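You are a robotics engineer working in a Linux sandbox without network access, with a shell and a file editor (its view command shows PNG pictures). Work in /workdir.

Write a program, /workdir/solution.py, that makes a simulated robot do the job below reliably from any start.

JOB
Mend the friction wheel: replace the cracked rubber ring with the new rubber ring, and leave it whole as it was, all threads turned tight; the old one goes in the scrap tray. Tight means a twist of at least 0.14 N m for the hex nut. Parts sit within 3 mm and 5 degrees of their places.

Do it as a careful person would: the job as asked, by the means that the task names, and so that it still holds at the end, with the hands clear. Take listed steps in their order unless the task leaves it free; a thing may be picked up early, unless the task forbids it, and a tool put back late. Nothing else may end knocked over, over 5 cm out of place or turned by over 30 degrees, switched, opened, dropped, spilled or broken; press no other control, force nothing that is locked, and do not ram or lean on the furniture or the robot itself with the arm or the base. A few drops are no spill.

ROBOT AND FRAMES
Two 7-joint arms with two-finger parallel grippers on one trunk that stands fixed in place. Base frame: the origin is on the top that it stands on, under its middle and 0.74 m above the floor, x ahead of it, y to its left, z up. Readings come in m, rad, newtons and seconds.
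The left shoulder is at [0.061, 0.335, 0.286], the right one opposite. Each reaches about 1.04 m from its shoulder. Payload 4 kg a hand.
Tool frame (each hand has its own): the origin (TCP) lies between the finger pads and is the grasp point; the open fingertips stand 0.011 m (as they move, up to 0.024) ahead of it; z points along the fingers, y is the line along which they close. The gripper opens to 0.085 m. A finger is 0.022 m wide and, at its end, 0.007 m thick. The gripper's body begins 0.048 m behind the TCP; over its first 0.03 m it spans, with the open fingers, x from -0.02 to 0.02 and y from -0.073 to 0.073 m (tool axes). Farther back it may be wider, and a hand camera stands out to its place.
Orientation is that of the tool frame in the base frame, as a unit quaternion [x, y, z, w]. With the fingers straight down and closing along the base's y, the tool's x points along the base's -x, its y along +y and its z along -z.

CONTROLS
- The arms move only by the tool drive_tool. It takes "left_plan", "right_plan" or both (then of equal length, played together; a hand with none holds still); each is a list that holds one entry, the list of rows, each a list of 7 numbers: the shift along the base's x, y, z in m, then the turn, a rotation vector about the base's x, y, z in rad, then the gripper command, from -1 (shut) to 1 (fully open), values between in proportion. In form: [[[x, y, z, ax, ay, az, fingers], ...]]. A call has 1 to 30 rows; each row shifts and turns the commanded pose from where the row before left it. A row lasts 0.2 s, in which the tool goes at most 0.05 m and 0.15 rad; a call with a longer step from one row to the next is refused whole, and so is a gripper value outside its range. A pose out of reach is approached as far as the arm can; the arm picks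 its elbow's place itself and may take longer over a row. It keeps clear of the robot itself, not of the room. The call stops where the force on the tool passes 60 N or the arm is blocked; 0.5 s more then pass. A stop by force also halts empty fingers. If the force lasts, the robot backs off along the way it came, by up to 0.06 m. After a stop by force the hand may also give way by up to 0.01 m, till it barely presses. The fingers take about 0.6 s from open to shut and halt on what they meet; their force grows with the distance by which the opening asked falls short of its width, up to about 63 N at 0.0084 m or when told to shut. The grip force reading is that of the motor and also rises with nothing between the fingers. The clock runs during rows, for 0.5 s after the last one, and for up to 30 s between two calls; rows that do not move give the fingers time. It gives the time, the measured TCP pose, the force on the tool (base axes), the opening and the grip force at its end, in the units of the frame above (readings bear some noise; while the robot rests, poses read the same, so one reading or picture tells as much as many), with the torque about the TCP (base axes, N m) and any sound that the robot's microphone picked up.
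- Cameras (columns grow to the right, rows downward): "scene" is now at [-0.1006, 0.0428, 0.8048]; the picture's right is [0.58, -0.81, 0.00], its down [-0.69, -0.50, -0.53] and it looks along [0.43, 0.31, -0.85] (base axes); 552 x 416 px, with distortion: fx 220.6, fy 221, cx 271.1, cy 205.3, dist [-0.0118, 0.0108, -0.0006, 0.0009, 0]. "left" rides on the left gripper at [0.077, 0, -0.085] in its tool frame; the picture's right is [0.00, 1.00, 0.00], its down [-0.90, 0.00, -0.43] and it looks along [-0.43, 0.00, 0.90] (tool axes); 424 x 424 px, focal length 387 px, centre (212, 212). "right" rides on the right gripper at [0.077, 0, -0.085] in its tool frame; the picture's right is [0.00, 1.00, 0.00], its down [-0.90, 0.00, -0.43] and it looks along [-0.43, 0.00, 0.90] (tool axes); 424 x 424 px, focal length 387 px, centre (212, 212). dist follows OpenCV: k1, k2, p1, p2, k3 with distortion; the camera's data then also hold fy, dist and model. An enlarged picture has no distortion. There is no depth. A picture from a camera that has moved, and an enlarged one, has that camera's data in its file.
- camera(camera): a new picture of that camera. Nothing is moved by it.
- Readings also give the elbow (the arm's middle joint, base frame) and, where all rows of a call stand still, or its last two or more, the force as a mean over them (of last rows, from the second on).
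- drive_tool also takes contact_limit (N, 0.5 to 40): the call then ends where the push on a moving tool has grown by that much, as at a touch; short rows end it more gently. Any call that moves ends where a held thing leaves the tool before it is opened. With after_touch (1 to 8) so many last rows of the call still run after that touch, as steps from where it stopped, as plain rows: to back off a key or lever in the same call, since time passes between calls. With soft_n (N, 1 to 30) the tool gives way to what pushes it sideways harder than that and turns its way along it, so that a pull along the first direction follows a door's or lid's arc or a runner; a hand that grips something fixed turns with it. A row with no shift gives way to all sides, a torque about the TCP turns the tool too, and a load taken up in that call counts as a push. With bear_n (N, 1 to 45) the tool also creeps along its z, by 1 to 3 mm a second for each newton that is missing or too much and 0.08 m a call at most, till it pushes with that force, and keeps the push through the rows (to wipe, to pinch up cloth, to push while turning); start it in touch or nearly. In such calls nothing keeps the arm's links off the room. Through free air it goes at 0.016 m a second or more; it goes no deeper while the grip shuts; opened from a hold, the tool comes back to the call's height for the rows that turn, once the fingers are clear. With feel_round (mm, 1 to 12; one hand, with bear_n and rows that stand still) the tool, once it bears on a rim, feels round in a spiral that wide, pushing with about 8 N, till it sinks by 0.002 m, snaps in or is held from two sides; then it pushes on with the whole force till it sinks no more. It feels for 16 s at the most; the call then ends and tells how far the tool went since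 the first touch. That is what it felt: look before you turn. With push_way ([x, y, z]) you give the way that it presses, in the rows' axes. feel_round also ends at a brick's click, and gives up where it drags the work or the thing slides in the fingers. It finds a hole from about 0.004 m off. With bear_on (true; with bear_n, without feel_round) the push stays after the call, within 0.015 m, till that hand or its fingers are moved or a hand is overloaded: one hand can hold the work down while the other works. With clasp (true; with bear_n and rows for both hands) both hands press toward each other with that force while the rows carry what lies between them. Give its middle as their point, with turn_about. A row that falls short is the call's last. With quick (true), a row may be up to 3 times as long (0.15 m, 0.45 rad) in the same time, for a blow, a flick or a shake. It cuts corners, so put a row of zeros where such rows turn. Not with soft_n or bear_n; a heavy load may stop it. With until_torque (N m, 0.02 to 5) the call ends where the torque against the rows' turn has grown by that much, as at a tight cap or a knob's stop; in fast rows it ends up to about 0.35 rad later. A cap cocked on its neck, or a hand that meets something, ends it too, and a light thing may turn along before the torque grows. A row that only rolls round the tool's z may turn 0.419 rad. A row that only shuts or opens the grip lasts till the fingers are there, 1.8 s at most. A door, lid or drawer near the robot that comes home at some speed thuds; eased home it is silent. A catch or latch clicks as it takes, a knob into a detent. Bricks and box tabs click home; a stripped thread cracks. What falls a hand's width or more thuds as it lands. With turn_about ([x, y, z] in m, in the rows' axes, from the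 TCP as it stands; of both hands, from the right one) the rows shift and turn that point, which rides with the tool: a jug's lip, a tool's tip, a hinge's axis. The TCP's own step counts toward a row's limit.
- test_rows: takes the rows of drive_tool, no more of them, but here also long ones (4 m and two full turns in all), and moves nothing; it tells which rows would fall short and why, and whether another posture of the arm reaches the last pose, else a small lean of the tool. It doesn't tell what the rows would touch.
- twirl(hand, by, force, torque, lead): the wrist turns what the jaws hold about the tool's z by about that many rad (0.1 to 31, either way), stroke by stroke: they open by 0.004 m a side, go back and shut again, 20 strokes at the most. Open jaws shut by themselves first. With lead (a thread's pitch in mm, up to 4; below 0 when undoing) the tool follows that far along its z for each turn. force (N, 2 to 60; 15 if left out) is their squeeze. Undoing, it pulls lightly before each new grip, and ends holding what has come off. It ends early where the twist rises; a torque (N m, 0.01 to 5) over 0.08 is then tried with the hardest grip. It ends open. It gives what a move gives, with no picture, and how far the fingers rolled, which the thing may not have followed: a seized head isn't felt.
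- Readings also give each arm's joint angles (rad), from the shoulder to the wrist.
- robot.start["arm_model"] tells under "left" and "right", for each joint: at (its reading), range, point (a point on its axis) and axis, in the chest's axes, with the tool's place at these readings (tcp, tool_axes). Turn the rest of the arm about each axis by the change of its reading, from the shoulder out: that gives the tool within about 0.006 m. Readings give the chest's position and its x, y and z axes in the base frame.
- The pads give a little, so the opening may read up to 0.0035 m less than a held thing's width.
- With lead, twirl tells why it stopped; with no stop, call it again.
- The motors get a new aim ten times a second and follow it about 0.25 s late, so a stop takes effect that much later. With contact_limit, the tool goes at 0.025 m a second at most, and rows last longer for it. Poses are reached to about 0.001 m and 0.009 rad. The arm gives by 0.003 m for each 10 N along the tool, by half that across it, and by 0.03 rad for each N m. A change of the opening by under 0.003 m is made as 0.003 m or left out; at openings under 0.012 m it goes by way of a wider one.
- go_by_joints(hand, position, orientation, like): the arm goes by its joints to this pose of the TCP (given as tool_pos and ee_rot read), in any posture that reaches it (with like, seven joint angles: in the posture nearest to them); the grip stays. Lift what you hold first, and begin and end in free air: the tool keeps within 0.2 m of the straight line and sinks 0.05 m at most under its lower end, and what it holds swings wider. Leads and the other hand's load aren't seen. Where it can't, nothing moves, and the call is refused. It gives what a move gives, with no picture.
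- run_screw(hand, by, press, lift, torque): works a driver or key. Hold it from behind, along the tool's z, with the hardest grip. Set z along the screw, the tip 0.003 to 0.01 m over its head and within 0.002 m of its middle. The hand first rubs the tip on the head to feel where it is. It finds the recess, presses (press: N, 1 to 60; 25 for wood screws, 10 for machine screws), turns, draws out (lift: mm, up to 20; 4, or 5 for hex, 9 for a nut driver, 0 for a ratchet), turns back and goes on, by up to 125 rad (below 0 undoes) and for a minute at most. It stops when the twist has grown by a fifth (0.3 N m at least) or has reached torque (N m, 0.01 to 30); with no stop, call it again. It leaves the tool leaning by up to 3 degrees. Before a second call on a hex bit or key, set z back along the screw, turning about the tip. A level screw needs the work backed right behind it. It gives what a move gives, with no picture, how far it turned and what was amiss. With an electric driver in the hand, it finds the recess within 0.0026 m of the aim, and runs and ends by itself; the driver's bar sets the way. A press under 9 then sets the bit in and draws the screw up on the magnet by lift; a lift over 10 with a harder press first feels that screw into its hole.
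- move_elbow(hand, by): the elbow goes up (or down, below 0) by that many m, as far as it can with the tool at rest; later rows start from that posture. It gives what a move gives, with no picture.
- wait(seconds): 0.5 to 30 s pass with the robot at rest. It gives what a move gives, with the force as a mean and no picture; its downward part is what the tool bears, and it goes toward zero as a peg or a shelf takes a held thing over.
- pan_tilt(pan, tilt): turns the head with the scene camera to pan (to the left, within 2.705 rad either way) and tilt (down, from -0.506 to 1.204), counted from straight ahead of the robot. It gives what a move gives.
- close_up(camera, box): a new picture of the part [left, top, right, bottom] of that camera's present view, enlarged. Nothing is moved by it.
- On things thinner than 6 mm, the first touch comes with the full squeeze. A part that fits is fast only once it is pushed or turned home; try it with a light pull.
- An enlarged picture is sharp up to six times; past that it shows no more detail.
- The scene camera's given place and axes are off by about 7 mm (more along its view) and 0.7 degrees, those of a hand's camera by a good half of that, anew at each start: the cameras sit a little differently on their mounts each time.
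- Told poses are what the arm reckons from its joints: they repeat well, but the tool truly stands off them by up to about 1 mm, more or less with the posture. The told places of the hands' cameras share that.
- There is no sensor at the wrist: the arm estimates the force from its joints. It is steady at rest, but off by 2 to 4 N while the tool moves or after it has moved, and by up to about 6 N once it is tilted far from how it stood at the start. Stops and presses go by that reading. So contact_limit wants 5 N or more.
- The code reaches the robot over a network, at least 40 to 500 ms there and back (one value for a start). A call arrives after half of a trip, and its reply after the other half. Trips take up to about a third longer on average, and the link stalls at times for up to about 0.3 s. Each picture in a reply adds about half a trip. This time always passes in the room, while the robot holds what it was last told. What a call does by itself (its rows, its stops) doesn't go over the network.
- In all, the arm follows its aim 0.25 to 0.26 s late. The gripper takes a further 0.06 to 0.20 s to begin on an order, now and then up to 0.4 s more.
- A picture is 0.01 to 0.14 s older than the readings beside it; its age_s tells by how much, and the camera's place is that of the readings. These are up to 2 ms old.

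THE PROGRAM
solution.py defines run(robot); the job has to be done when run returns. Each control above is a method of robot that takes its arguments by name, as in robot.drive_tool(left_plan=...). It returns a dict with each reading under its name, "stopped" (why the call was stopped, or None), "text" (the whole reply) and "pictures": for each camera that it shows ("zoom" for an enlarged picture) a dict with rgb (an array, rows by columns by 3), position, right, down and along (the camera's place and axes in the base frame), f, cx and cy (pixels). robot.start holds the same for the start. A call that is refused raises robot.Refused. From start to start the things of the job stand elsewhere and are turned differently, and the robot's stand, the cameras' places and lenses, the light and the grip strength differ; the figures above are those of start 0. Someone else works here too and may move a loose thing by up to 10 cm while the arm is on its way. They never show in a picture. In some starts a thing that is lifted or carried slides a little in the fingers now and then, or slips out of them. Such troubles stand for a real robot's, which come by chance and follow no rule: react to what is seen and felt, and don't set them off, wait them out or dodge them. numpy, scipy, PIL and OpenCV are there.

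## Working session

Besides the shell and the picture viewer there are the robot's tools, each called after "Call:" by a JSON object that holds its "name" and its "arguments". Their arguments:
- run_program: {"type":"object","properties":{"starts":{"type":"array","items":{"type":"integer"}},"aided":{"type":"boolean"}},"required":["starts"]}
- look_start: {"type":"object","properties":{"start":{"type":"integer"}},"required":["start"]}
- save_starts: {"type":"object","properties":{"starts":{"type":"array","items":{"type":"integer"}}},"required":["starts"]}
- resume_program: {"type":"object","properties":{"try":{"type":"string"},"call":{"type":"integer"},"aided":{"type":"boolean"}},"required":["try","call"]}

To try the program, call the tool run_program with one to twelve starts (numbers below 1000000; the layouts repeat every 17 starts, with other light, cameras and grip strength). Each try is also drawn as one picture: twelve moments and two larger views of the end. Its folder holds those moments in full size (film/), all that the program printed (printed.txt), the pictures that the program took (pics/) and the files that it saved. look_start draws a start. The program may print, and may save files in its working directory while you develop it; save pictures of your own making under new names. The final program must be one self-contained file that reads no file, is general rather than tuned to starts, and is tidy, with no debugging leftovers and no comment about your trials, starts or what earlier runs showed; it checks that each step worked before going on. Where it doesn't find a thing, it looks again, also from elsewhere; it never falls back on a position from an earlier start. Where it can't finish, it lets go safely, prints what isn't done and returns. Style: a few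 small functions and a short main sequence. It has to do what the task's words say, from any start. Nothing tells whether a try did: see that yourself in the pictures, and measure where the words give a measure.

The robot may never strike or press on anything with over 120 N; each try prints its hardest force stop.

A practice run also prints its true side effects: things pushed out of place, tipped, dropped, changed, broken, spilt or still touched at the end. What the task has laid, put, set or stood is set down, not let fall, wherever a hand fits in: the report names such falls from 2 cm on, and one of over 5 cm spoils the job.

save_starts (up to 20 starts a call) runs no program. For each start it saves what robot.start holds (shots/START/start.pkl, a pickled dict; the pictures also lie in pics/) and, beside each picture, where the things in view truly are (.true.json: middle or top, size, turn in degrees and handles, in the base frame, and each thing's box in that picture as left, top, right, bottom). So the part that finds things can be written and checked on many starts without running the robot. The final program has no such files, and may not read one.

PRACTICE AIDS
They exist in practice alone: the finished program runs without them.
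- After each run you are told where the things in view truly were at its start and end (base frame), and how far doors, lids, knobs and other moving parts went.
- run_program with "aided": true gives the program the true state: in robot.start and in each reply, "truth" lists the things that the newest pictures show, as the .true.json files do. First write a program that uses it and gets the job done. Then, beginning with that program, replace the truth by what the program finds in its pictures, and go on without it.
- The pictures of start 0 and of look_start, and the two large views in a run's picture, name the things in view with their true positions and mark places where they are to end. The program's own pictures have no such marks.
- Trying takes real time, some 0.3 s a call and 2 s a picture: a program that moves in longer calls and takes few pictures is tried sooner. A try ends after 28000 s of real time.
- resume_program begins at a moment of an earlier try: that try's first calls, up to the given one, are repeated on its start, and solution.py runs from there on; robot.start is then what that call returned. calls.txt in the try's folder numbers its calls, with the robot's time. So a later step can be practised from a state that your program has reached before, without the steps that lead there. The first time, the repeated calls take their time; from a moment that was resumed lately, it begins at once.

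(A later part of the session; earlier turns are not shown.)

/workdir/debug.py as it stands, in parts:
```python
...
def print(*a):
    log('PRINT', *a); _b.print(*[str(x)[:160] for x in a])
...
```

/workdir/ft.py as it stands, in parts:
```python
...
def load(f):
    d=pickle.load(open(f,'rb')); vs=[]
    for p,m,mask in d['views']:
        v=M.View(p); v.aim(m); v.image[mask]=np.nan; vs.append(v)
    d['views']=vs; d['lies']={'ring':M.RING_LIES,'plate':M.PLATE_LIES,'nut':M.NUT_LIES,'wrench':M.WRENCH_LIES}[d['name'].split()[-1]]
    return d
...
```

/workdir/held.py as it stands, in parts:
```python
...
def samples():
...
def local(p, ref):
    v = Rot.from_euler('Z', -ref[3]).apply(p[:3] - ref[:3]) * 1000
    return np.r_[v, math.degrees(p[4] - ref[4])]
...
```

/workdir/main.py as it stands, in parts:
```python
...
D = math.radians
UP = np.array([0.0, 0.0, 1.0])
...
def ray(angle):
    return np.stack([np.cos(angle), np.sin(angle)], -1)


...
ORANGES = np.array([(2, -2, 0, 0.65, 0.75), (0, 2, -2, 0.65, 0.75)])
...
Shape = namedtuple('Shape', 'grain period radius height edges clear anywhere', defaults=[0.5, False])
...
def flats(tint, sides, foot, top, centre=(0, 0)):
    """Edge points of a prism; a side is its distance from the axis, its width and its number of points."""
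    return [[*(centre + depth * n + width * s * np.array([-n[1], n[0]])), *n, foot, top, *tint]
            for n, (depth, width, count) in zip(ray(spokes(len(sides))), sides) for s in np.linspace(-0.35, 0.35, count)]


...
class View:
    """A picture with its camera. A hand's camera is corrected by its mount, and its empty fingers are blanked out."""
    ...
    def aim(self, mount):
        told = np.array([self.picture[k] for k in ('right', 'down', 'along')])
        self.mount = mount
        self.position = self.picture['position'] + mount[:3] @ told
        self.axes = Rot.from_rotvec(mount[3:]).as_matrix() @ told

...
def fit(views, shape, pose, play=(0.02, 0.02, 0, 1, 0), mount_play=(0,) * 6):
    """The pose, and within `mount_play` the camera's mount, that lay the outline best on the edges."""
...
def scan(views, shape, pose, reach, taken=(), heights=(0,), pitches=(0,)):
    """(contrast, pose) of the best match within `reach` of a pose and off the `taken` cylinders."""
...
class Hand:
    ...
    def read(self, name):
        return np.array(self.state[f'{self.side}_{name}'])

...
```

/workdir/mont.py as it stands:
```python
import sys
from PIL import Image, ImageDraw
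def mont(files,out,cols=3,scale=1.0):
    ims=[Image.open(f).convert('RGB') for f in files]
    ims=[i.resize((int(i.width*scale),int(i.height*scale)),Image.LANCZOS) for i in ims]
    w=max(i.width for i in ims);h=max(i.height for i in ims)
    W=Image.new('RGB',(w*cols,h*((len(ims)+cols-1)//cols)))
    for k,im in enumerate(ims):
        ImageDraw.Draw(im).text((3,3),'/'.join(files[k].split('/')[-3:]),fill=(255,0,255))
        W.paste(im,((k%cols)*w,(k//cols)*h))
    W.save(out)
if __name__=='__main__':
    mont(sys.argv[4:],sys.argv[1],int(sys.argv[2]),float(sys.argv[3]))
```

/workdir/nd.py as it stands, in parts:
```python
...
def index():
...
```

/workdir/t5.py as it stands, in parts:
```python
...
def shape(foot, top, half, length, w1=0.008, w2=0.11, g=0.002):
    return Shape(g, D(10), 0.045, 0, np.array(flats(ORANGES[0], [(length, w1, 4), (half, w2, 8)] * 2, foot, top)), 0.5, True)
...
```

```bash
cd /workdir && cat > t8.py <<'EOF'
from t5 import *
def up(p): return Rot.from_euler('ZY', p[3:]).apply(UP * 0.091)
def ev3(a, verbose=False):
    sh = shape(*a); E = []; ref = {}
    for v, (f, d, h, nominal, true) in zip(V, S):
        if any(k in f for k in ('076_start372/held_6', '076_start372/held_7', '076_start372/held_8')) and not verbose: continue
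        pos, rot = h.read('tool_pos'), Rot.from_quat(h.read('ee_rot'))
        key = f.split('/')[1]
        fresh = abs(d['grip'][1] - D(25)) < 1e-6 and (key not in ref or ref[key][0] != tuple(d['grip'][2]))
        if fresh:
            s, p = scan([v], sh, np.r_[pos, nominal[3], 0], 0.006, (), np.arange(-0.004, 0.005, 0.002), [true[4]])
            p = fit([v], sh, p, (0.02, 0.02, 0.02, 0, 0))
            ref[key] = tuple(d['grip'][2]), rot.inv().apply(p[:3] - pos), rot.inv().apply(true[:3] + up(true) - pos)
            if verbose: print(f[5:-4], 'REF %.2f' % s, local(p, np.r_[true[:3] + up(true), true[3:]]))
            continue
        start = np.r_[pos + rot.apply(ref[key][1]), nominal[3], 0]
        s, p = scan([v], sh, start, 0, (), np.arange(-0.014, 0.005, 0.001), np.arange(-0.6, 0.61, 0.02))
        p = fit([v], sh, p, (0, 0, 0.02, 0, 0.3))
        e = np.r_[pos + rot.apply(ref[key][2]) + UP * (p[2] - start[2]) - up(p), p[3:]]
        E.append(local(e, nominal) - local(true, nominal))
        if verbose and (np.abs(local(true, nominal)).max() > 3.5 or np.abs(E[-1]).max() > 2): print(f[5:-4], '%.2f' % s, 'true', local(true, nominal), 'err', E[-1], 'est %.1f %.1f' % (1000 * (p[2] - start[2]), math.degrees(p[4])))
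    E = np.array(E)
    return a, np.median(E, axis=0), E.std(axis=0), np.abs(E).max(axis=0)
if __name__ == '__main__':
    print(*ev3((-0.009, 0.009, 0.0071, 0.043, 0.012), True))
    print(*ev3((-0.009, 0.009, 0.0075, 0.044, 0.012)))
    print(*ev3((-0.008, 0.008, 0.0075, 0.045, 0.012)))
EOF
time python3 t8.py
```

```text
068_start325/held_1 REF 0.62 [-3.9 -0.4  0.1  0. ]
068_start325/held_2 0.52 true [-1.8 -0.3  0.2 -0.9] err [-3.2 -0.1  0.3  2. ] est -0.6 1.0
068_start325/held_3 0.63 true [-4.7  0.3 -5.4  1. ] err [-2.1 -0.2  0.3  1.1] est -6.2 2.1
068_start325/held_4 0.66 true [-4.9  0.2 -4.6  1.2] err [-4.3  0.2 -2.3  2.5] est -8.1 3.5
068_start325/held_5 REF 0.64 [-2.7  0.   1.5  0. ]
068_start325/held_6 0.66 true [-3.7 -0.1 -3.4  0.9] err [-2.4 -0.1 -2.9  1.8] est -2.2 2.8
068_start325/held_7 REF 0.56 [-3.   0.5  0.4  0. ]
068_start325/held_8 0.68 true [-4.5 -0.3 -3.8  2.1] err [-3.6 -0.4 -2.2  1.8] est -1.7 3.8
068_start325/held_9 REF 0.60 [-4.4 -0.3  0.6  0. ]
068_start325/held_10 0.53 true [-0.6 -0.1  0.2 -1.1] err [ 21.7   0.1  -8.8 -13.6] est -11.7 -14.6
068_start325/held_11 0.62 true [-1.7 -0.2  1.3 -0.1] err [-3.   0.9 -2.7  1.9] est -1.5 1.9
068_start327/held_1 REF 0.59 [-2.3 -2.6  0.3  0. ]
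068_start327/held_3 0.60 true [ 1.3 -0.   1.   0.1] err [ 16.4   0.7  -3.1 -10.1] est -4.7 -10.1
068_start327/held_5 0.60 true [ 2.6  0.2  0.1 -0.3] err [ 1.7  0.5  2.3 -1.3] est 1.3 -1.3
068_start329/held_1 REF 0.52 [-0.9  0.3  1.6  0. ]
068_start337/held_1 REF 0.62 [-2.8 -1.7  0.6  0. ]
068_start337/held_5 0.49 true [ 1.7 -0.3  0.7  0.1] err [ 19.4   0.1  -5.2 -12.3] est -7.6 -12.3
068_start349/held_1 REF 0.63 [-1.5  1.3  0.7  0. ]
068_start349/held_4 0.48 true [ 0.4  0.7  0.2 -0.3] err [ 24.3   0.   -8.1 -15.3] est -12.0 -15.3
068_start349/held_6 0.48 true [ 0.6 -0.4  0.7 -0.1] err [ 23.6   0.4  -8.5 -15.2] est -11.9 -15.2
068_start349/held_7 0.38 true [-3.1 -0.3 -4.8  2.4] err [ 58.6   0.3  10.5 -40. ] est -14.4 -38.0
068_start353/held_1 REF 0.65 [-2.5 -0.2  0.4  0. ]
068_start354/held_1 REF 0.56 [-2.6 -1.7  1.2  0. ]
068_start354/held_4 0.48 true [0.7 0.5 0.3 0.9] err [ 27.9  -0.7  -8.6 -18.6] est -12.5 -17.6
068_start356/held_1 REF 0.64 [-0.6 -1.5  0.4  0. ]
068_start356/held_2 0.57 true [ 2.7 -0.   0.7  0.1] err [ 17.2   0.5  -4.5 -10.9] est -6.2 -10.9
068_start356/held_3 0.63 true [ 1.4 -0.3  1.   0.9] err [ 2.   0.3  0.2 -1.3] est 0.5 -0.3
068_start356/held_4 0.63 true [ 2.5  0.4 -0.   0.1] err [ 2.  -0.   2.1 -1.1] est 1.4 -1.1
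068_start356/held_6 0.61 true [ 2.9  0.6  0.3 -0.2] err [ 2.3  0.1  1.7 -1.2] est 1.3 -1.2
068_start356/held_7 0.68 true [ 0.2 -0.8 -2.2  1.7] err [ 2.8  1.1  1.9 -1.8] est -0.9 0.2
075_start366/held_1 REF 0.59 [-1.6  1.3  1.1  0. ]
075_start366/held_3 0.57 true [-1.3  0.3  0.4  0.7] err [ 2.6  0.   0.3 -1.8] est 0.3 -0.8
075_start366/held_5 0.37 true [-0.5  0.4  0.1 -0.1] err [ 29.3  -0.   -8.3 -18.6] est -13.4 -18.6
075_start366/held_6 REF 0.65 [-2.7  1.4  0.3  0. ]
075_start366/held_10 0.38 true [-3.2  0.1 -4.1  1.5] err [15.   0.8  9.9 -9.5] est 3.9 -8.5
075_start378/held_1 REF 0.63 [-3.2 -0.9  0.9  0. ]
075_start378/held_5 0.44 true [ 1.4 -0.1  0.8 -0.1] err [ 29.5  -0.2  -8.3 -18.9] est -13.0 -18.9
075_start378/held_6 REF 0.64 [-3.7 -0.9  1.1  0. ]
075_start378/held_10 0.52 true [-7.2 -0.6 -8.3  6. ] err [-1.4  0.7 -1.8  0.1] est -10.8 6.1
075_start379/held_1 REF 0.64 [-0.6  0.9  1.4  0. ]
075_start379/held_5 0.40 true [ 1.8  0.7  0.7 -0.1] err [ 24.4   0.3  -6.6 -15.7] est -9.7 -15.7
075_start379/held_6 REF 0.63 [-0.6  1.2  1.4  0. ]
075_start379/held_9 0.61 true [ 0.1 -0.2  0.4  0.7] err [ 2.4  0.4  0.1 -1.3] est -0.0 -0.3
075_start379/held_10 0.41 true [0.9 0.7 0.4 0.1] err [ 24.7   0.   -5.8 -15.5] est -9.3 -15.5
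075_start385/held_1 REF 0.62 [-0.2  0.3  1.5  0. ]
075_start385/held_6 REF 0.63 [-0.4  0.2  1.   0. ]
075_start389/held_1 REF 0.63 [-2.7  0.2  0.4  0. ]
075_start389/held_6 REF 0.63 [-3.1  0.3  1.5  0. ]
075_start389/held_10 0.59 true [-1.1 -0.6  0.4 -0. ] err [-28.9  -0.3  11.2  18.7] est 6.7 18.7
075_start390/held_1 REF 0.59 [-2.3 -2.   1.2  0. ]
075_start390/held_5 0.52 true [1.2 0.1 0.1 0.9] err [ 17.1  -0.3  -4.1 -11. ] est -5.8 -10.0
075_start390/held_6 REF 0.62 [-1.7 -1.6  1.4  0. ]
075_start390/held_10 0.57 true [-2.4 -0.8 -3.   2.6] err [ 22.3   0.2  -5.9 -13.9] est -10.7 -10.9
075_start391/held_1 REF 0.58 [-3.6  1.4  0.1  0. ]
075_start391/held_5 0.47 true [-4.8 -0.2 -4.9  3.1] err [13.6  0.  -7.  -8.8] est -13.5 -5.8
075_start391/held_6 REF 0.57 [-3.6  1.1  0.8  0. ]
075_start391/held_10 0.48 true [-0.5 -0.5  1.1  0.2] err [ 17.    0.3  -7.3 -10.6] est -8.2 -10.6
075_start393/held_1 REF 0.65 [-1.   0.6  1.1  0. ]
075_start393/held_5 0.56 true [2.1 0.2 0.7 0.1] err [13.1 -0.2 -2.6 -8.3] est -3.0 -8.3
075_start393/held_6 REF 0.64 [-0.4  0.4  0.9  0. ]
075_start393/held_8 0.56 true [ 2.7  0.   0.9 -0.9] err [13.8  0.3 -5.2 -8.5] est -6.5 -9.5
075_start393/held_10 0.51 true [ 2.6 -0.3  1.3 -0.9] err [ 25.9   0.   -5.9 -16.2] est -9.7 -17.2
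076_start372/held_1 REF 0.59 [-2.4 -1.2  1.3  0. ]
076_start372/held_2 0.59 true [ 6.3  0.7  1.5 -3. ] err [-1.2 -0.1 -0.9  0.6] est 0.3 -2.4
076_start372/held_4 0.49 true [ 9.3 -0.  -0.  -5.9] err [ 0.5  0.2 -1.2 -0.4] est -0.0 -6.4
076_start372/held_5 0.50 true [ 3.5  0.3 -0.4 -0.1] err [11.1  0.1 -4.  -7.1] est -3.5 -7.1
076_start372/held_6 0.45 true [10.6  0.2 10.8 -8.1] err [ 34.5   0.4  10.2 -24.1] est 1.0 -32.1
076_start372/held_7 0.40 true [-6.6  0.1 16.  -7.7] err [ 35.2   0.4  10.  -24.5] est 0.7 -32.5
076_start372/held_8 0.72 true [-0.7  0.4  0.2  0.6] err [ 5.5 -0.6  8.6 -7.6] est 10.0 -6.6
076_start372/held_9 REF 0.62 [-1.2 -0.3  0.7  0. ]
076_start372/held_10 0.59 true [1.3 0.3 0.3 0.1] err [ 2.4 -0.2  1.5 -1.6] est 1.4 -1.6
076_start373/held_1 REF 0.63 [-1.1  0.1  1.1  0. ]
076_start373/held_4 0.47 true [-0.2  0.8 -1.7  0.1] err [ 19.5   0.5  -7.8 -12.8] est -11.8 -12.8
076_start374/held_1 REF 0.66 [-1.3  0.7  1.4  0. ]
076_start374/held_2 0.56 true [ 7.4  0.5 -1.3 -3.9] err [ 26.4  -0.2  -6.6 -17.2] est -12.3 -21.2
076_start374/held_3 0.59 true [ 8.5 -0.7 -1.2 -4.3] err [-0.4  0.6 -0.9 -0.2] est -0.6 -4.2
076_start374/held_4 REF 0.66 [-1.3  1.1  1.3  0. ]
076_start376/held_1 REF 0.59 [-3.  -0.3  0.9  0. ]
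076_start376/held_4 0.66 true [-0.9 -0.2 -4.9  2.3] err [-0.2  0.4 -1.4  0.1] est -5.2 2.1
076_start380/held_1 REF 0.59 [-3.2  0.7 -0.1  0. ]
076_start380/held_2 0.55 true [-14.2   0.    1.3   8.7] err [-4.4 -0.5  2.5  3.3] est 1.0 12.3
076_start380/held_3 0.65 true [ 3.1  0.2 -2.1 -1. ] err [-3.5 -0.8  2.4  2.6] est 1.1 1.6
076_start380/held_4 0.63 true [-11.6   0.3  -1.4   8.1] err [-3.8 -0.7  0.4  3. ] est -1.9 11.0
076_start380/held_5 0.64 true [-0.6  0.  -2.2  0. ] err [-16.3  -0.6   0.2  10.4] est -2.5 10.4
076_start380/held_6 0.64 true [ 3.8  0.2 -3.6 -3.2] err [-8.7 -0.4 -0.1  5.7] est -1.9 2.7
076_start380/held_7 0.64 true [ 4.2  0.4 -2.6 -2.9] err [-13.   -0.9  -2.    7.9] est -3.0 4.9
076_start380/held_8 REF 0.60 [-3.3  0.3  0.1  0. ]
076_start384/held_1 REF 0.61 [-3.3  0.3  0.9  0. ]
076_start384/held_6 0.70 true [-10.   -0.1  -0.1   6.9] err [ 1.9 -0.5 -0.4 -0.9] est -0.7 6.1
(-0.009, 0.009, 0.0071, 0.043, 0.012) [ 0.7  0.1 -0.2 -0.6] [10.7  0.4  3.4  7. ] [58.6  1.1 11.2 40. ]
(-0.009, 0.009, 0.0075, 0.044, 0.012) [ 0.2  0.  -0.1 -0.1] [9.  0.4 2.9 5.8] [30.2  1.1  9.5 19.3]
(-0.008, 0.008, 0.0075, 0.045, 0.012) [ 0.   0.  -0.  -0.1] [9.6 0.4 3.1 6.2] [55.5  1.1 10.5 37.5]
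real	0m11.562s
user	0m11.377s
sys	0m0.165s
```

```bash
cd /workdir && ls runs/074_start389 runs/074_start389/pics | head -40; head -c 600 runs/074_start389/calls.txt; echo; wc -l runs/074_start389/calls.txt; sed -n 25,75p runs/074_start389/calls.txt | cut -c1-200
```

```text
runs/074_start389:
calls.txt
film
film.png
pics
printed.txt
solution.py

runs/074_start389/pics:
000_left.json
000_left.png
000_right.json
000_right.png
000_scene.json
000_scene.png
009_scene.json
009_scene.png
013_left.json
013_left.png
016_left.json
016_left.png
020_left.json
020_left.png
023_left.json
023_left.png
028_right.json
028_right.png
032_right.json
032_right.png
035_right.json
035_right.png
038_right.json
038_right.png
043_right.json
043_right.png
081_right.json
081_right.png
107_right.json
107_right.png
112_left.json
1 6.2 s drive_tool
2 8.0 s drive_tool
3 11.5 s go_by_joints
4 17.5 s drive_tool
5 19.5 s drive_tool
6 19.6 s camera
7 19.9 s test_rows
8 25.7 s drive_tool
9 25.8 s camera
10 26.0 s test_rows
11 28.4 s drive_tool
12 28.5 s camera
13 28.7 s test_rows
14 30.9 s drive_tool
15 31.0 s camera
16 31.2 s test_rows
17 33.4 s drive_tool
18 33.5 s camera
19 39.7 s drive_tool
20 39.8 s test_rows
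21 43.8 s drive_tool
22 43.9 s camera
23 44.1 s test_rows
24 46.3 s drive_tool
25 46.4 s camera
26 46.6 s test_rows
27 48.8 s drive_tool
28 48.9 s camera
29 49.0 s test_rows
30 51.2 s drive_tool
31 51.3 s camera
32
542 runs/074_start389/calls.txt
25 46.4 s camera
26 46.6 s test_rows
27 48.8 s drive_tool
28 48.9 s camera
29 49.0 s test_rows
30 51.2 s drive_tool
31 51.3 s camera
32 52.7 s test_rows
33 52.8 s test_rows
34 56.2 s drive_tool
35 56.3 s camera
36 60.4 s drive_tool
37 61.6 s drive_tool
38 63.8 s drive_tool
39 63.9 s test_rows
40 69.9 s drive_tool
41 72.3 s drive_tool
42 73.0 s drive_tool
43 74.6 s drive_tool
44 75.3 s drive_tool
45 79.6 s drive_tool
46 81.0 s drive_tool
47 86.9 s drive_tool
48 87.7 s drive_tool
49 89.2 s drive_tool
50 90.0 s drive_tool
51 107.4 s drive_tool
52 111.6 s drive_tool
53 113.0 s drive_tool
54 113.1 s test_rows
55 117.3 s drive_tool
56 121.9 s drive_tool
57 122.8 s drive_tool
58 124.3 s drive_tool
59 125.3 s drive_tool
60 128.3 s drive_tool
61 128.4 s test_rows
62 128.5 s test_rows
63 129.9 s drive_tool
64 130.0 s camera
65 133.7 s drive_tool
66 134.9 s drive_tool
67 136.9 s drive_tool
68 136.9 s test_rows
69 142.9 s drive_tool
70 145.4 s drive_tool
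71 146.2 s drive_tool
72 147.7 s drive_tool
73 148.4 s drive_tool
74 152.7 s drive_tool
75 155.2 s drive_tool
```

View /workdir/runs/074_start389/film.png

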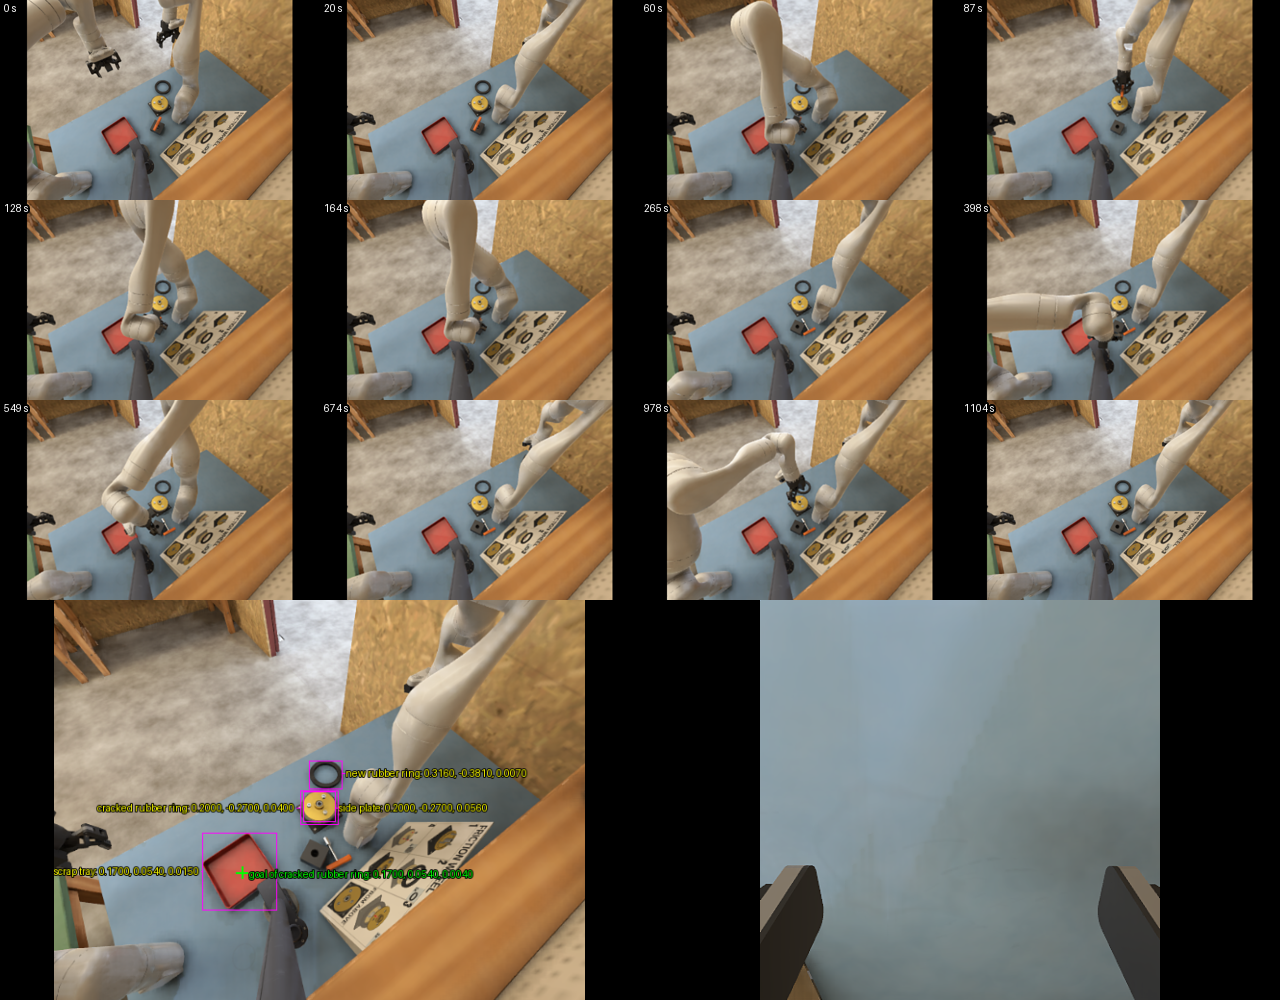

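```bash
cd /workdir && sed -n 68,84p runs/074_start389/calls.txt | tr '\n' ';'; cat > solution.py <<'EOF'
import numpy as np
def run(robot):
    s = robot.start
    print({k: v for k, v in s.items() if k in ('clock', 'right_tool_pos', 'right_ee_rot', 'right_gripper_width', 'right_force', 'stopped')})
    r = robot.camera(camera='right')
    print([(t['name'], t.get('centre'), t.get('tilt'), t.get('handles')) for t in r['truth'] if 'wrench' in t['name']])
EOF
```

```text
68 136.9 s test_rows;69 142.9 s drive_tool;70 145.4 s drive_tool;71 146.2 s drive_tool;72 147.7 s drive_tool;73 148.4 s drive_tool;74 152.7 s drive_tool;75 155.2 s drive_tool;76 155.3 s test_rows;77 158.9 s drive_tool;78 163.2 s drive_tool;79 164.0 s drive_tool;80 165.4 s drive_tool;81 166.2 s drive_tool;82 168.4 s drive_tool;83 168.5 s test_rows;84 168.6 s test_rows;
```

Call:
{"name": "resume_program", "arguments": {"try": "runs/074_start389", "call": 77, "aided": true}}

```text
start 389: the program ran to its end; ended at 159 s after 1 calls; force stops 0; side effects: fw wrench is still touched; picture: runs/077_start389/film.png
truly, at the start (base frame, m): new rubber ring middle [0.316, -0.381, 0.007], turned -159.0 degrees; side plate middle [0.2, -0.27, 0.056], turned 90.0 degrees; cracked rubber ring middle [0.2, -0.27, 0.04], turned 90.0 degrees; scrap top [0.17, 0.054, 0.004], turned 93.0 degrees; socket wrench middle [0.074, -0.167, 0.057], turned 119.0 degrees; scrap tray middle [0.17, 0.054, 0.015], turned 93.0 degrees; wrench stand middle [0.074, -0.167, 0.019], turned 119.0 degrees
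truly, at the end (base frame, m): new rubber ring middle [0.316, -0.381, 0.007], turned -159.0 degrees; side plate middle [0.2, -0.27, 0.056], turned 90.0 degrees; hex nut middle [0.165, -0.27, 0.055], turned 90.0 degrees; hex nut middle [0.217, -0.3, 0.055], turned 91.0 degrees; hex nut middle [0.217, -0.24, 0.055], turned 90.0 degrees; cracked rubber ring middle [0.2, -0.27, 0.04], turned 90.0 degrees; scrap top [0.17, 0.054, 0.004], turned 93.0 degrees; socket wrench middle [0.084, -0.186, 0.126], turned 119.0 degrees; wrench stand middle [0.074, -0.167, 0.019], turned 119.0 degrees; leaflet middle [-0.133, -0.308, 0.133], turned 98.0 degrees; scrap tray middle [0.17, 0.054, 0.015], turned 93.0 degrees
{'stopped': None, 'clock': 158.9, 'right_tool_pos': [0.0729, -0.166, 0.1821], 'right_ee_rot': [0.495, 0.842, -0.108, 0.185], 'right_force': [1.1, 0.3, -1.9], 'right_gripper_width': 0.016}
[('socket wrench', [0.084, -0.186, 0.126], 39, [[0.072, -0.163, 0.159]]), ('wrench stand', [0.074, -0.167, 0.019], 0, None)]
```

Call:
{"name": "resume_program", "arguments": {"try": "runs/074_start389", "call": 81, "aided": true}}

```text
start 389: the program ran to its end; ended at 166 s after 1 calls; force stops 0; side effects: fw wrench is still touched; picture: runs/078_start389/film.png
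truly, at the start (base frame, m): new rubber ring middle [0.316, -0.381, 0.007], turned -159.0 degrees; side plate middle [0.2, -0.27, 0.056], turned 90.0 degrees; cracked rubber ring middle [0.2, -0.27, 0.04], turned 90.0 degrees; scrap top [0.17, 0.054, 0.004], turned 93.0 degrees; socket wrench middle [0.074, -0.167, 0.057], turned 119.0 degrees; scrap tray middle [0.17, 0.054, 0.015], turned 93.0 degrees; wrench stand middle [0.074, -0.167, 0.019], turned 119.0 degrees
truly, at the end (base frame, m): new rubber ring middle [0.316, -0.381, 0.007], turned -159.0 degrees; side plate middle [0.2, -0.27, 0.056], turned 90.0 degrees; hex nut middle [0.217, -0.24, 0.055], turned 90.0 degrees; cracked rubber ring middle [0.2, -0.27, 0.04], turned 90.0 degrees; scrap top [0.17, 0.054, 0.004], turned 93.0 degrees; socket wrench middle [0.087, -0.189, 0.059], turned 120.0 degrees; wrench stand middle [0.074, -0.167, 0.019], turned 119.0 degrees; leaflet middle [-0.133, -0.308, 0.133], turned 98.0 degrees; scrap tray middle [0.17, 0.054, 0.015], turned 93.0 degrees
{'stopped': None, 'clock': 166.2, 'right_tool_pos': [0.0749, -0.1686, 0.1151], 'right_ee_rot': [0.491, 0.843, -0.109, 0.19], 'right_force': [-0.6, 0.5, -3.1], 'right_gripper_width': 0.016}
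[('socket wrench', [0.087, -0.189, 0.059], 40, [[0.074, -0.166, 0.092]]), ('wrench stand', [0.074, -0.167, 0.019], 0, None)]
```

Call:
{"name": "resume_program", "arguments": {"try": "runs/074_start389", "call": 73, "aided": true}}

```text
start 389: the program ran to its end; ended at 149 s after 1 calls; force stops 0; side effects: fw wrench is still touched; picture: runs/079_start389/film.png
truly, at the start (base frame, m): new rubber ring middle [0.316, -0.381, 0.007], turned -159.0 degrees; side plate middle [0.2, -0.27, 0.056], turned 90.0 degrees; cracked rubber ring middle [0.2, -0.27, 0.04], turned 90.0 degrees; scrap top [0.17, 0.054, 0.004], turned 93.0 degrees; socket wrench middle [0.074, -0.167, 0.057], turned 119.0 degrees; scrap tray middle [0.17, 0.054, 0.015], turned 93.0 degrees; wrench stand middle [0.074, -0.167, 0.019], turned 119.0 degrees
truly, at the end (base frame, m): new rubber ring middle [0.316, -0.381, 0.007], turned -159.0 degrees; side plate middle [0.2, -0.27, 0.056], turned 90.0 degrees; hex nut middle [0.165, -0.27, 0.055], turned 90.0 degrees; hex nut middle [0.217, -0.3, 0.055], turned 91.0 degrees; hex nut middle [0.217, -0.24, 0.055], turned 90.0 degrees; cracked rubber ring middle [0.2, -0.27, 0.04], turned 90.0 degrees; scrap top [0.17, 0.054, 0.004], turned 93.0 degrees; socket wrench middle [0.199, -0.285, 0.105], turned -40.0 degrees; wrench stand middle [0.074, -0.167, 0.019], turned 119.0 degrees; leaflet middle [-0.133, -0.308, 0.133], turned 98.0 degrees; scrap tray middle [0.17, 0.054, 0.015], turned 93.0 degrees
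{'stopped': None, 'clock': 148.4, 'right_tool_pos': [0.2168, -0.2997, 0.1617], 'right_ee_rot': [0.918, -0.332, -0.204, -0.075], 'right_force': [-1.4, -0.1, -1.6], 'right_gripper_width': 0.016}
[('socket wrench', [0.199, -0.285, 0.105], 39, [[0.219, -0.302, 0.138]]), ('wrench stand', [0.074, -0.167, 0.019], 0, None)]
```

```bash
cd /workdir && python3 mont.py /tmp/m.png 3 1 runs/079_start389/pics/*1_right.png runs/077_start389/pics/*1_right.png runs/078_start389/pics/*1_right.png; ls runs/079_start389/pics
```

```text
094_right.json
094_right.pngTraceback (most recent call last):
  File "/workdir/mont.py", line 13, in <module>
    mont(sys.argv[4:],sys.argv[1],int(sys.argv[2]),float(sys.argv[3]))
    ~~~~^^^^^^^^^^^^^^^^^^^^^^^^^^^^^^^^^^^^^^^^^^^^^^^^^^^^^^^^^^^^^^
  File "/workdir/mont.py", line 4, in mont
    ims=[Image.open(f).convert('RGB') for f in files]
         ~~~~~~~~~~^^^
    fp = builtins.open(filename, "rb")
FileNotFoundError: [Errno 2] No such file or directory: 'runs/079_start389/pics/*1_right.png'
```

View /tmp/m.png

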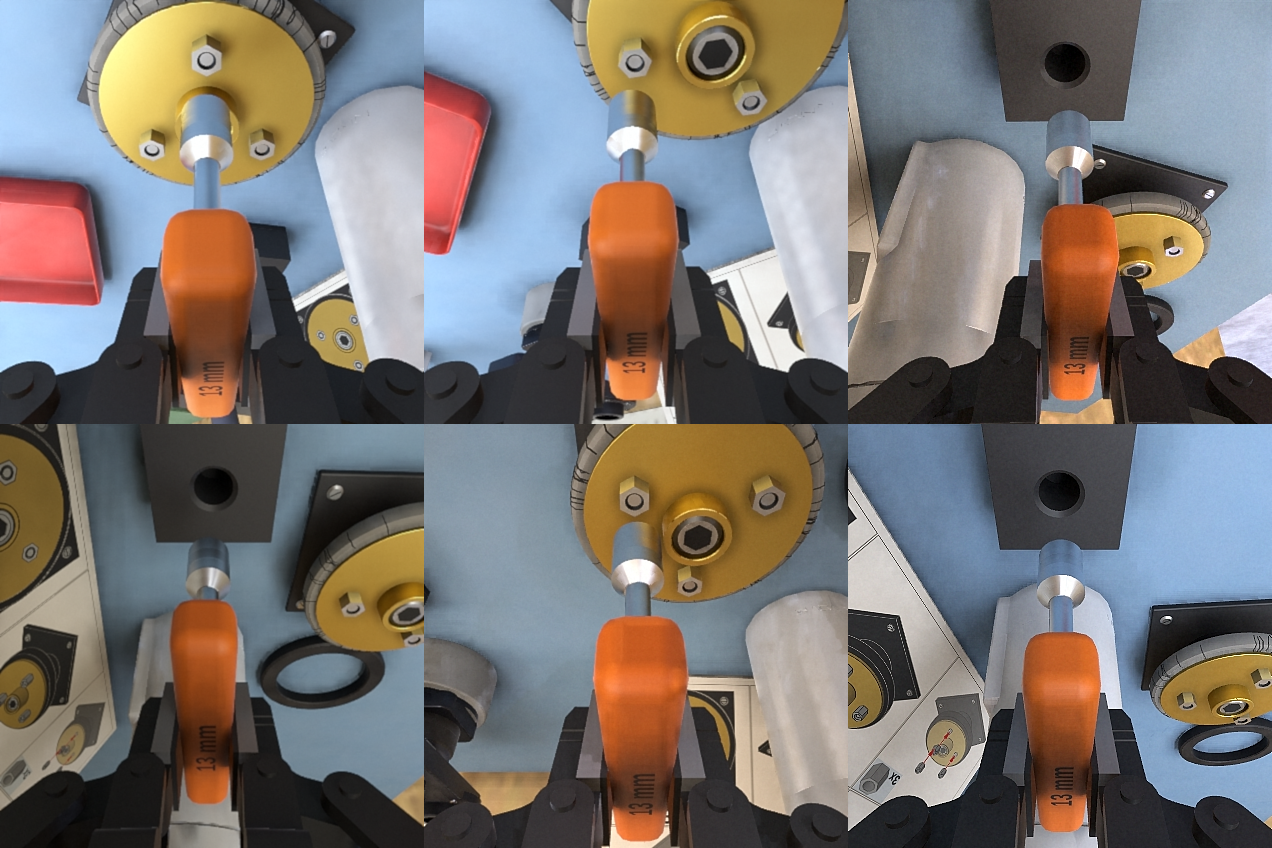

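```bash
cd /workdir && python3 mont.py /tmp/m2.png 3 0.8 runs/079_start389/pics/*_right.png runs/077_start389/pics/*_right.png runs/078_start389/pics/*_right.png; cat off.py
```

```text
from sights import *
import sys, time
def view(f, w=0.085):
    j = json.load(open(f[:-4] + '.json')); p = {a: (np.array(v) if isinstance(v, list) else v) for a, v in j.items()}; p['rgb'] = np.array(Image.open(f).convert('RGB'))
    return M.View(p, H(np.zeros(6), p, w))
def terms(v, shape, pose):
    pts, nrm = M.outline(v, shape, pose)
    ins, out = (v.colours((pts + s * shape.grain * nrm)[None]) for s in (-1, 1))
    st = M.standout(shape, ins, out); hues = shape.edges[:, 9:]
    un = M.standout(shape, ins, np.roll(ins, 1, axis=1))
    oh = np.linalg.norm(np.diff(ins) + hues, axis=-1) / (0.4 + 0.4 * np.linalg.norm(hues, axis=1))
    return 'step %.2f uneven %.2f offhue %.2f hue %s' % (np.nanmedian(st), np.nanmedian(un), np.nanmedian(oh), np.nanmedian(-np.diff(ins)[0], axis=0))
```

View /tmp/m2.png

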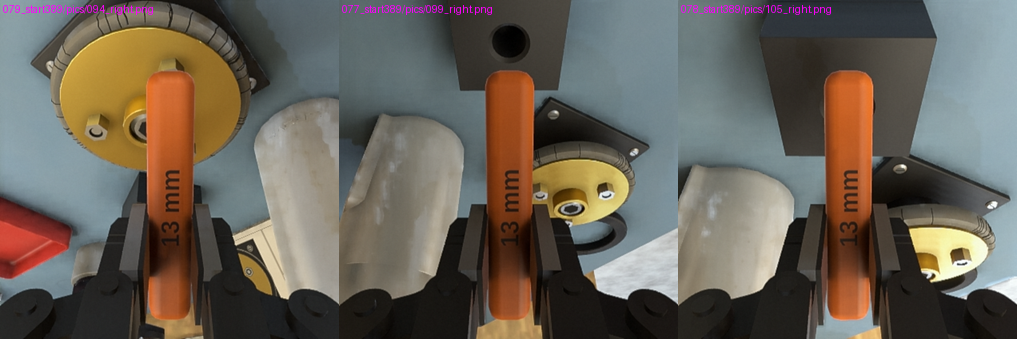

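```bash
cd /workdir && cat > t9.py <<'EOF'
from held import *
from multiprocessing import Pool
import json
from PIL import Image
S = []
for f, d, h, nominal, true in samples():
    t = [t for t in d['truth'] if 'socket' in t['name']][0]
    S.append((f[5:-4], d['pic'], d['mount'], h.read('tool_pos'), h.read('ee_rot'), t['centre'], t['handles'][0], t['tilt']))
for f, pos, q, c, hd, tl in (('079_start389/pics/094', [0.2168, -0.2997, 0.1617], [0.918, -0.332, -0.204, -0.075], [0.199, -0.285, 0.105], [0.219, -0.302, 0.138], 39),
                         ('077_start389/pics/099', [0.0729, -0.166, 0.1821], [0.495, 0.842, -0.108, 0.185], [0.084, -0.186, 0.126], [0.072, -0.163, 0.159], 39),
                         ('078_start389/pics/105', [0.0749, -0.1686, 0.1151], [0.491, 0.843, -0.109, 0.19], [0.087, -0.189, 0.059], [0.074, -0.166, 0.092], 40)):
    p = {a: (np.array(v) if isinstance(v, list) else v) for a, v in json.load(open(f'runs/{f}_right.json')).items()}; p['rgb'] = np.array(Image.open(f'runs/{f}_right.png').convert('RGB'))
    S.append((f, p, np.zeros(6), np.array(pos), np.array(q), c, hd, tl))
def truth(s):
    yaw = Rot.from_quat(s[4]).as_euler('ZYX')[0]
    axis = np.array(s[6]) - s[5]; pitch = D(s[7]) * np.sign(axis[:2] @ ray(yaw))
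    return np.r_[(np.array(s[6]) + s[5]) / 2 - 0.0715 * Rot.from_euler('ZY', [yaw, pitch]).apply(UP), yaw, pitch]
V = []
for s in S:
    v = View(s[1]); v.aim(s[2]); v.image = np.pad(v.image, ((0, 200), (0, 0), (0, 0)), 'edge'); V.append(v)
def shape(hh, half, L, anywhere, both, g=0.002, nend=6, w2=0.11):
    return Shape(g, D(10), 0.045, 0, np.array([e for t in ORANGES[:1 + both] for e in flats(t, [(L, 0.012, nend), (half, w2, 8)] * 2, -hh, hh)]), 0.5, anywhere)
def ev(a, verbose=False):
    sh = shape(*a); E = []; sc = []
    for v, s in zip(V, S):
        t = truth(s)
        score, p = scan([v], sh, np.r_[s[3], t[3], 0], 0.004, (), np.arange(-0.028, 0.007, 0.002), np.arange(-0.7, 0.9, 0.04))
        p = fit([v], sh, p, (0.02, 0.02, 0.02, 0, 0.3))
        p = np.r_[p[:3] - Rot.from_euler('ZY', p[3:]).apply(UP * 0.091), p[3:]]
        E.append(local(p, t)); sc.append(score)
        if verbose and (np.abs(E[-1]).max() > 4.5 or abs(t[4]) > D(5)): print(s[0], '%.2f' % score, 'pitch %.0f' % math.degrees(t[4]), 'err', E[-1])
    E = np.array(E)
    return a, '%.2f' % min(sc), 'bias', np.median(E, axis=0), 'sd', E.std(axis=0), 'max', np.abs(E).max(axis=0), 'n>5', (np.abs(E[:, 0]) > 5).sum()
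if __name__ == '__main__':
    opts = eval(sys.argv[1])
    if len(opts) == 1: print(*ev(opts[0], True))
    else:
      with Pool(2) as p:
        for r in p.imap(ev, opts): print(*r)
EOF
time python3 t9.py "[(0.009, 0.0073, 0.044, a, b) for a, b in ((True, 0), (False, 0), (False, 1))] + [(0.008, 0.0075, 0.045, False, 0)]"
```

```text
(0.009, 0.0073, 0.044, True, 0) 0.45 bias [-2.8 -0.2  0.3 -0.3] sd [10.5  1.1  2.9  6.2] max [58.4  2.7 25.1 35.7] n>5 47
(0.009, 0.0073, 0.044, False, 0) 0.34 bias [-2.1 -0.1  0.7 -0.4] sd [4.8 1.1 3.3 3. ] max [46.   2.7 33.1 34.4] n>5 21
(0.009, 0.0073, 0.044, False, 1) 0.36 bias [-3.7 -0.1  0.2 -0.1] sd [4.7 1.1 3.  3. ] max [47.2  2.7 29.3 34. ] n>5 53
(0.008, 0.0075, 0.045, False, 0) 0.33 bias [-3.  -0.1  1.   0.3] sd [4.7 1.1 3.2 3. ] max [47.7  2.7 33.2 34.8] n>5 32
real	0m22.029s
user	0m41.500s
sys	0m0.435s
```

```bash
cd /workdir && time python3 t9.py "[(0.009, 0.0072, 0.044, False, 0)]"
```

```text
068_start325/held_1 0.63 pitch 0 err [-4.6 -0.3  0.1  0. ]
068_start325/held_2 0.64 pitch -1 err [-4.7  1.   1.   0.9]
068_start325/held_10 0.65 pitch -1 err [-4.7  1.1  0.5  0.9]
068_start327/held_6 0.66 pitch -1 err [-4.6 -0.8  1.4  0.2]
075_start378/held_10 0.76 pitch 6 err [ 3.7  1.8  2.1 -2.9]
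075_start391/held_1 0.58 pitch -0 err [-5.8  1.5  0.4  0.7]
075_start391/held_2 0.58 pitch 0 err [-5.6  1.4  0.9  1. ]
075_start391/held_8 0.65 pitch -1 err [-5.1  1.1  0.3  0.4]
076_start372/held_4 0.47 pitch -6 err [-0.4 -1.   0.6 -1. ]
076_start372/held_5 0.49 pitch 0 err [-5.  -1.1  0.6 -0.3]
076_start372/held_6 0.33 pitch -8 err [  3.   -0.2 -17.3  -3.8]
076_start372/held_7 0.36 pitch -8 err [  5.9   0.2 -17.9  -6.3]
076_start372/held_8 0.61 pitch 1 err [ 2.3 -1.2  7.8 -7.9]
076_start374/held_2 0.64 pitch -4 err [-4.5 -0.7  0.1 -0.2]
076_start380/held_2 0.48 pitch 9 err [-4.   0.8  3.3  1.9]
076_start380/held_3 0.58 pitch -1 err [-9.8  0.1  4.   4.6]
076_start380/held_4 0.58 pitch 8 err [-2.3  0.3  4.7  2.1]
076_start380/held_5 0.64 pitch 0 err [-4.7 -0.6  3.7  3.5]
076_start380/held_6 0.60 pitch -3 err [-45.8   0.7  33.9  34.5]
076_start380/held_7 0.66 pitch -3 err [-9.1  0.   7.   6.5]
076_start384/held_6 0.72 pitch 7 err [ 2.  -0.5  1.5 -2.3]
079_start389/pics/094 0.65 pitch 39 err [17.  -0.5  2.8 -6. ]
077_start389/pics/099 0.53 pitch 39 err [20.   0.5  2.3 -6.2]
078_start389/pics/105 0.57 pitch 40 err [21.6  0.6  1.7 -7.1]
(0.009, 0.0072, 0.044, False, 0) 0.33 bias [-1.1 -0.1  1.1 -0.7] sd [4.9 1.1 3.3 3.1] max [45.8  2.8 33.9 34.5] n>5 10
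real	0m8.744s
user	0m8.545s
sys	0m0.363s
```

```bash
cd /workdir && python3 - <<'EOF'
s = open('t9.py').read()
a = s.index('def shape('); b = s.index('def ev(')
s = s[:a] + '''def shape(h1, L, h2, half, g=0.002):
    return Shape(g, D(10), 0.045, 0, np.array(flats(ORANGES[0], [(L, 0.012, 6), (0, 0, 0)] * 2, -h1, h1) + flats(ORANGES[0], [(0, 0, 0), (half, 0.11, 8)] * 2, -h2, h2)), 0.5, False)
''' + s[b:]
s = s.replace("for v, s in zip(V, S):\n        t = truth(s)", "for v, s in zip(V, S):\n        if s[0] in ('076_start372/held_6', '076_start372/held_7', '076_start372/held_8'): continue\n        t = truth(s)")
s = s.replace("'n>5', (np.abs(E[:, 0]) > 5).sum()", "'n>5', (np.abs(E[:, 0]) > 5).sum(), 'big', E[-3:].mean(axis=0)")
open('t9.py', 'w').write(s)
EOF
time python3 t9.py "[(h1, L, h2, 0.008) for h1 in (0.006, 0.0075, 0.009) for L in (0.044, 0.045) for h2 in (0.001, 0.003, 0.005)]"
```

```text
(0.006, 0.044, 0.001, 0.008) 0.47 bias [ 4.2 -0.1  5.1  0.6] sd [2.7 1.1 0.7 1.2] max [14.5  2.7  8.2  7.6] n>5 58 big [12.7  0.1  6.6 -1.6]
(0.006, 0.044, 0.003, 0.008) 0.48 bias [ 0.6 -0.1  3.8  1.5] sd [2.1 1.1 0.7 0.7] max [11.3  2.7  8.2  4.2] n>5 4 big [9.7 0.1 7.5 0.3]
(0.006, 0.044, 0.005, 0.008) 0.50 bias [-3.2 -0.1  2.4  2.4] sd [2.2 1.1 0.8 0.9] max [9.8 2.7 9.3 3.9] n>5 20 big [ 7.4  0.1  5.9 -1. ]
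(0.006, 0.045, 0.001, 0.008) 0.47 bias [ 4.2 -0.1  5.   0.2] sd [2.6 1.1 0.7 1.2] max [15.   2.6  8.8  6.5] n>5 52 big [13.1  0.1  4.8 -3. ]
(0.006, 0.045, 0.003, 0.008) 0.50 bias [ 0.6 -0.1  3.7  1. ] sd [2.2 1.1 0.6 0.8] max [11.8  2.7  6.   4.4] n>5 8 big [10.3  0.1  5.4 -1.4]
(0.006, 0.045, 0.005, 0.008) 0.50 bias [-3.4 -0.2  2.3  1.9] sd [2.2 1.1 0.7 0.7] max [8.8 2.7 6.9 4.3] n>5 31 big [7.4 0.1 6.3 0.5]
(0.0075, 0.044, 0.001, 0.008) 0.47 bias [ 5.7 -0.1  4.7 -1. ] sd [2.9 1.1 0.7 1.3] max [16.1  2.6  8.2  6.4] n>5 105 big [14.3  0.1  4.8 -3. ]
(0.0075, 0.044, 0.003, 0.008) 0.50 bias [ 1.9 -0.1  3.3 -0.1] sd [2.3 1.1 0.6 0.9] max [12.7  2.7  6.4  3.8] n>5 10 big [10.9  0.1  5.6 -1.1]
(0.0075, 0.044, 0.005, 0.008) 0.49 bias [-2.3 -0.2  1.8  0.9] sd [2.1 1.1 0.8 0.7] max [9.7 2.7 7.3 4.5] n>5 6 big [7.9 0.1 6.6 0.8]
(0.0075, 0.045, 0.001, 0.008) 0.47 bias [ 5.5 -0.1  4.7 -1.4] sd [4.8 1.1 2.5 3. ] max [46.   2.6 35.5 34.5] n>5 105 big [15.1  0.1  2.8 -4.7]
(0.0075, 0.045, 0.003, 0.008) 0.51 bias [ 1.5 -0.2  3.2 -0.4] sd [4.4 1.1 2.4 2.8] max [46.5  2.7 33.4 34.2] n>5 10 big [11.7  0.1  3.6 -2.7]
(0.0075, 0.045, 0.005, 0.008) 0.50 bias [-2.6 -0.2  1.6  0.6] sd [4.1 1.1 2.4 2.7] max [47.2  2.7 31.3 34. ] n>5 11 big [ 8.6  0.1  4.4 -0.9]
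(0.009, 0.044, 0.001, 0.008) 0.47 bias [ 6.4 -0.1  4.3 -2.4] sd [5.  1.1 2.5 3.2] max [44.7  2.6 34.7 34.1] n>5 125 big [15.9  0.1  3.2 -4.4]
(0.009, 0.044, 0.003, 0.008) 0.48 bias [ 2.6 -0.1  2.8 -1.5] sd [4.5 1.1 2.4 2.9] max [45.7  2.6 32.9 34.2] n>5 16 big [12.6  0.1  3.7 -2.6]
(0.009, 0.044, 0.005, 0.008) 0.49 bias [-1.6 -0.2  1.2 -0.5] sd [4.2 1.1 2.4 2.8] max [46.9  2.6 31.1 34.4] n>5 8 big [ 9.2  0.1  4.7 -0.6]
(0.009, 0.045, 0.001, 0.008) 0.47 bias [ 6.2 -0.1  4.3 -2.6] sd [5.2 1.1 2.6 3.3] max [46.5  2.6 35.8 34.7] n>5 112 big [17.2  0.1  1.1 -6.2]
(0.009, 0.045, 0.003, 0.008) 0.48 bias [ 2.2 -0.2  2.7 -1.7] sd [4.6 1.1 2.5 3. ] max [46.9  2.6 33.6 34.4] n>5 12 big [13.3  0.1  1.8 -4.2]
(0.009, 0.045, 0.005, 0.008) 0.49 bias [-2.  -0.2  1.1 -0.8] sd [4.3 1.1 2.4 2.8] max [47.4  2.7 31.4 34.1] n>5 12 big [10.   0.1  2.6 -2.3]
real	1m14.522s
user	2m25.051s
sys	0m0.529s
```

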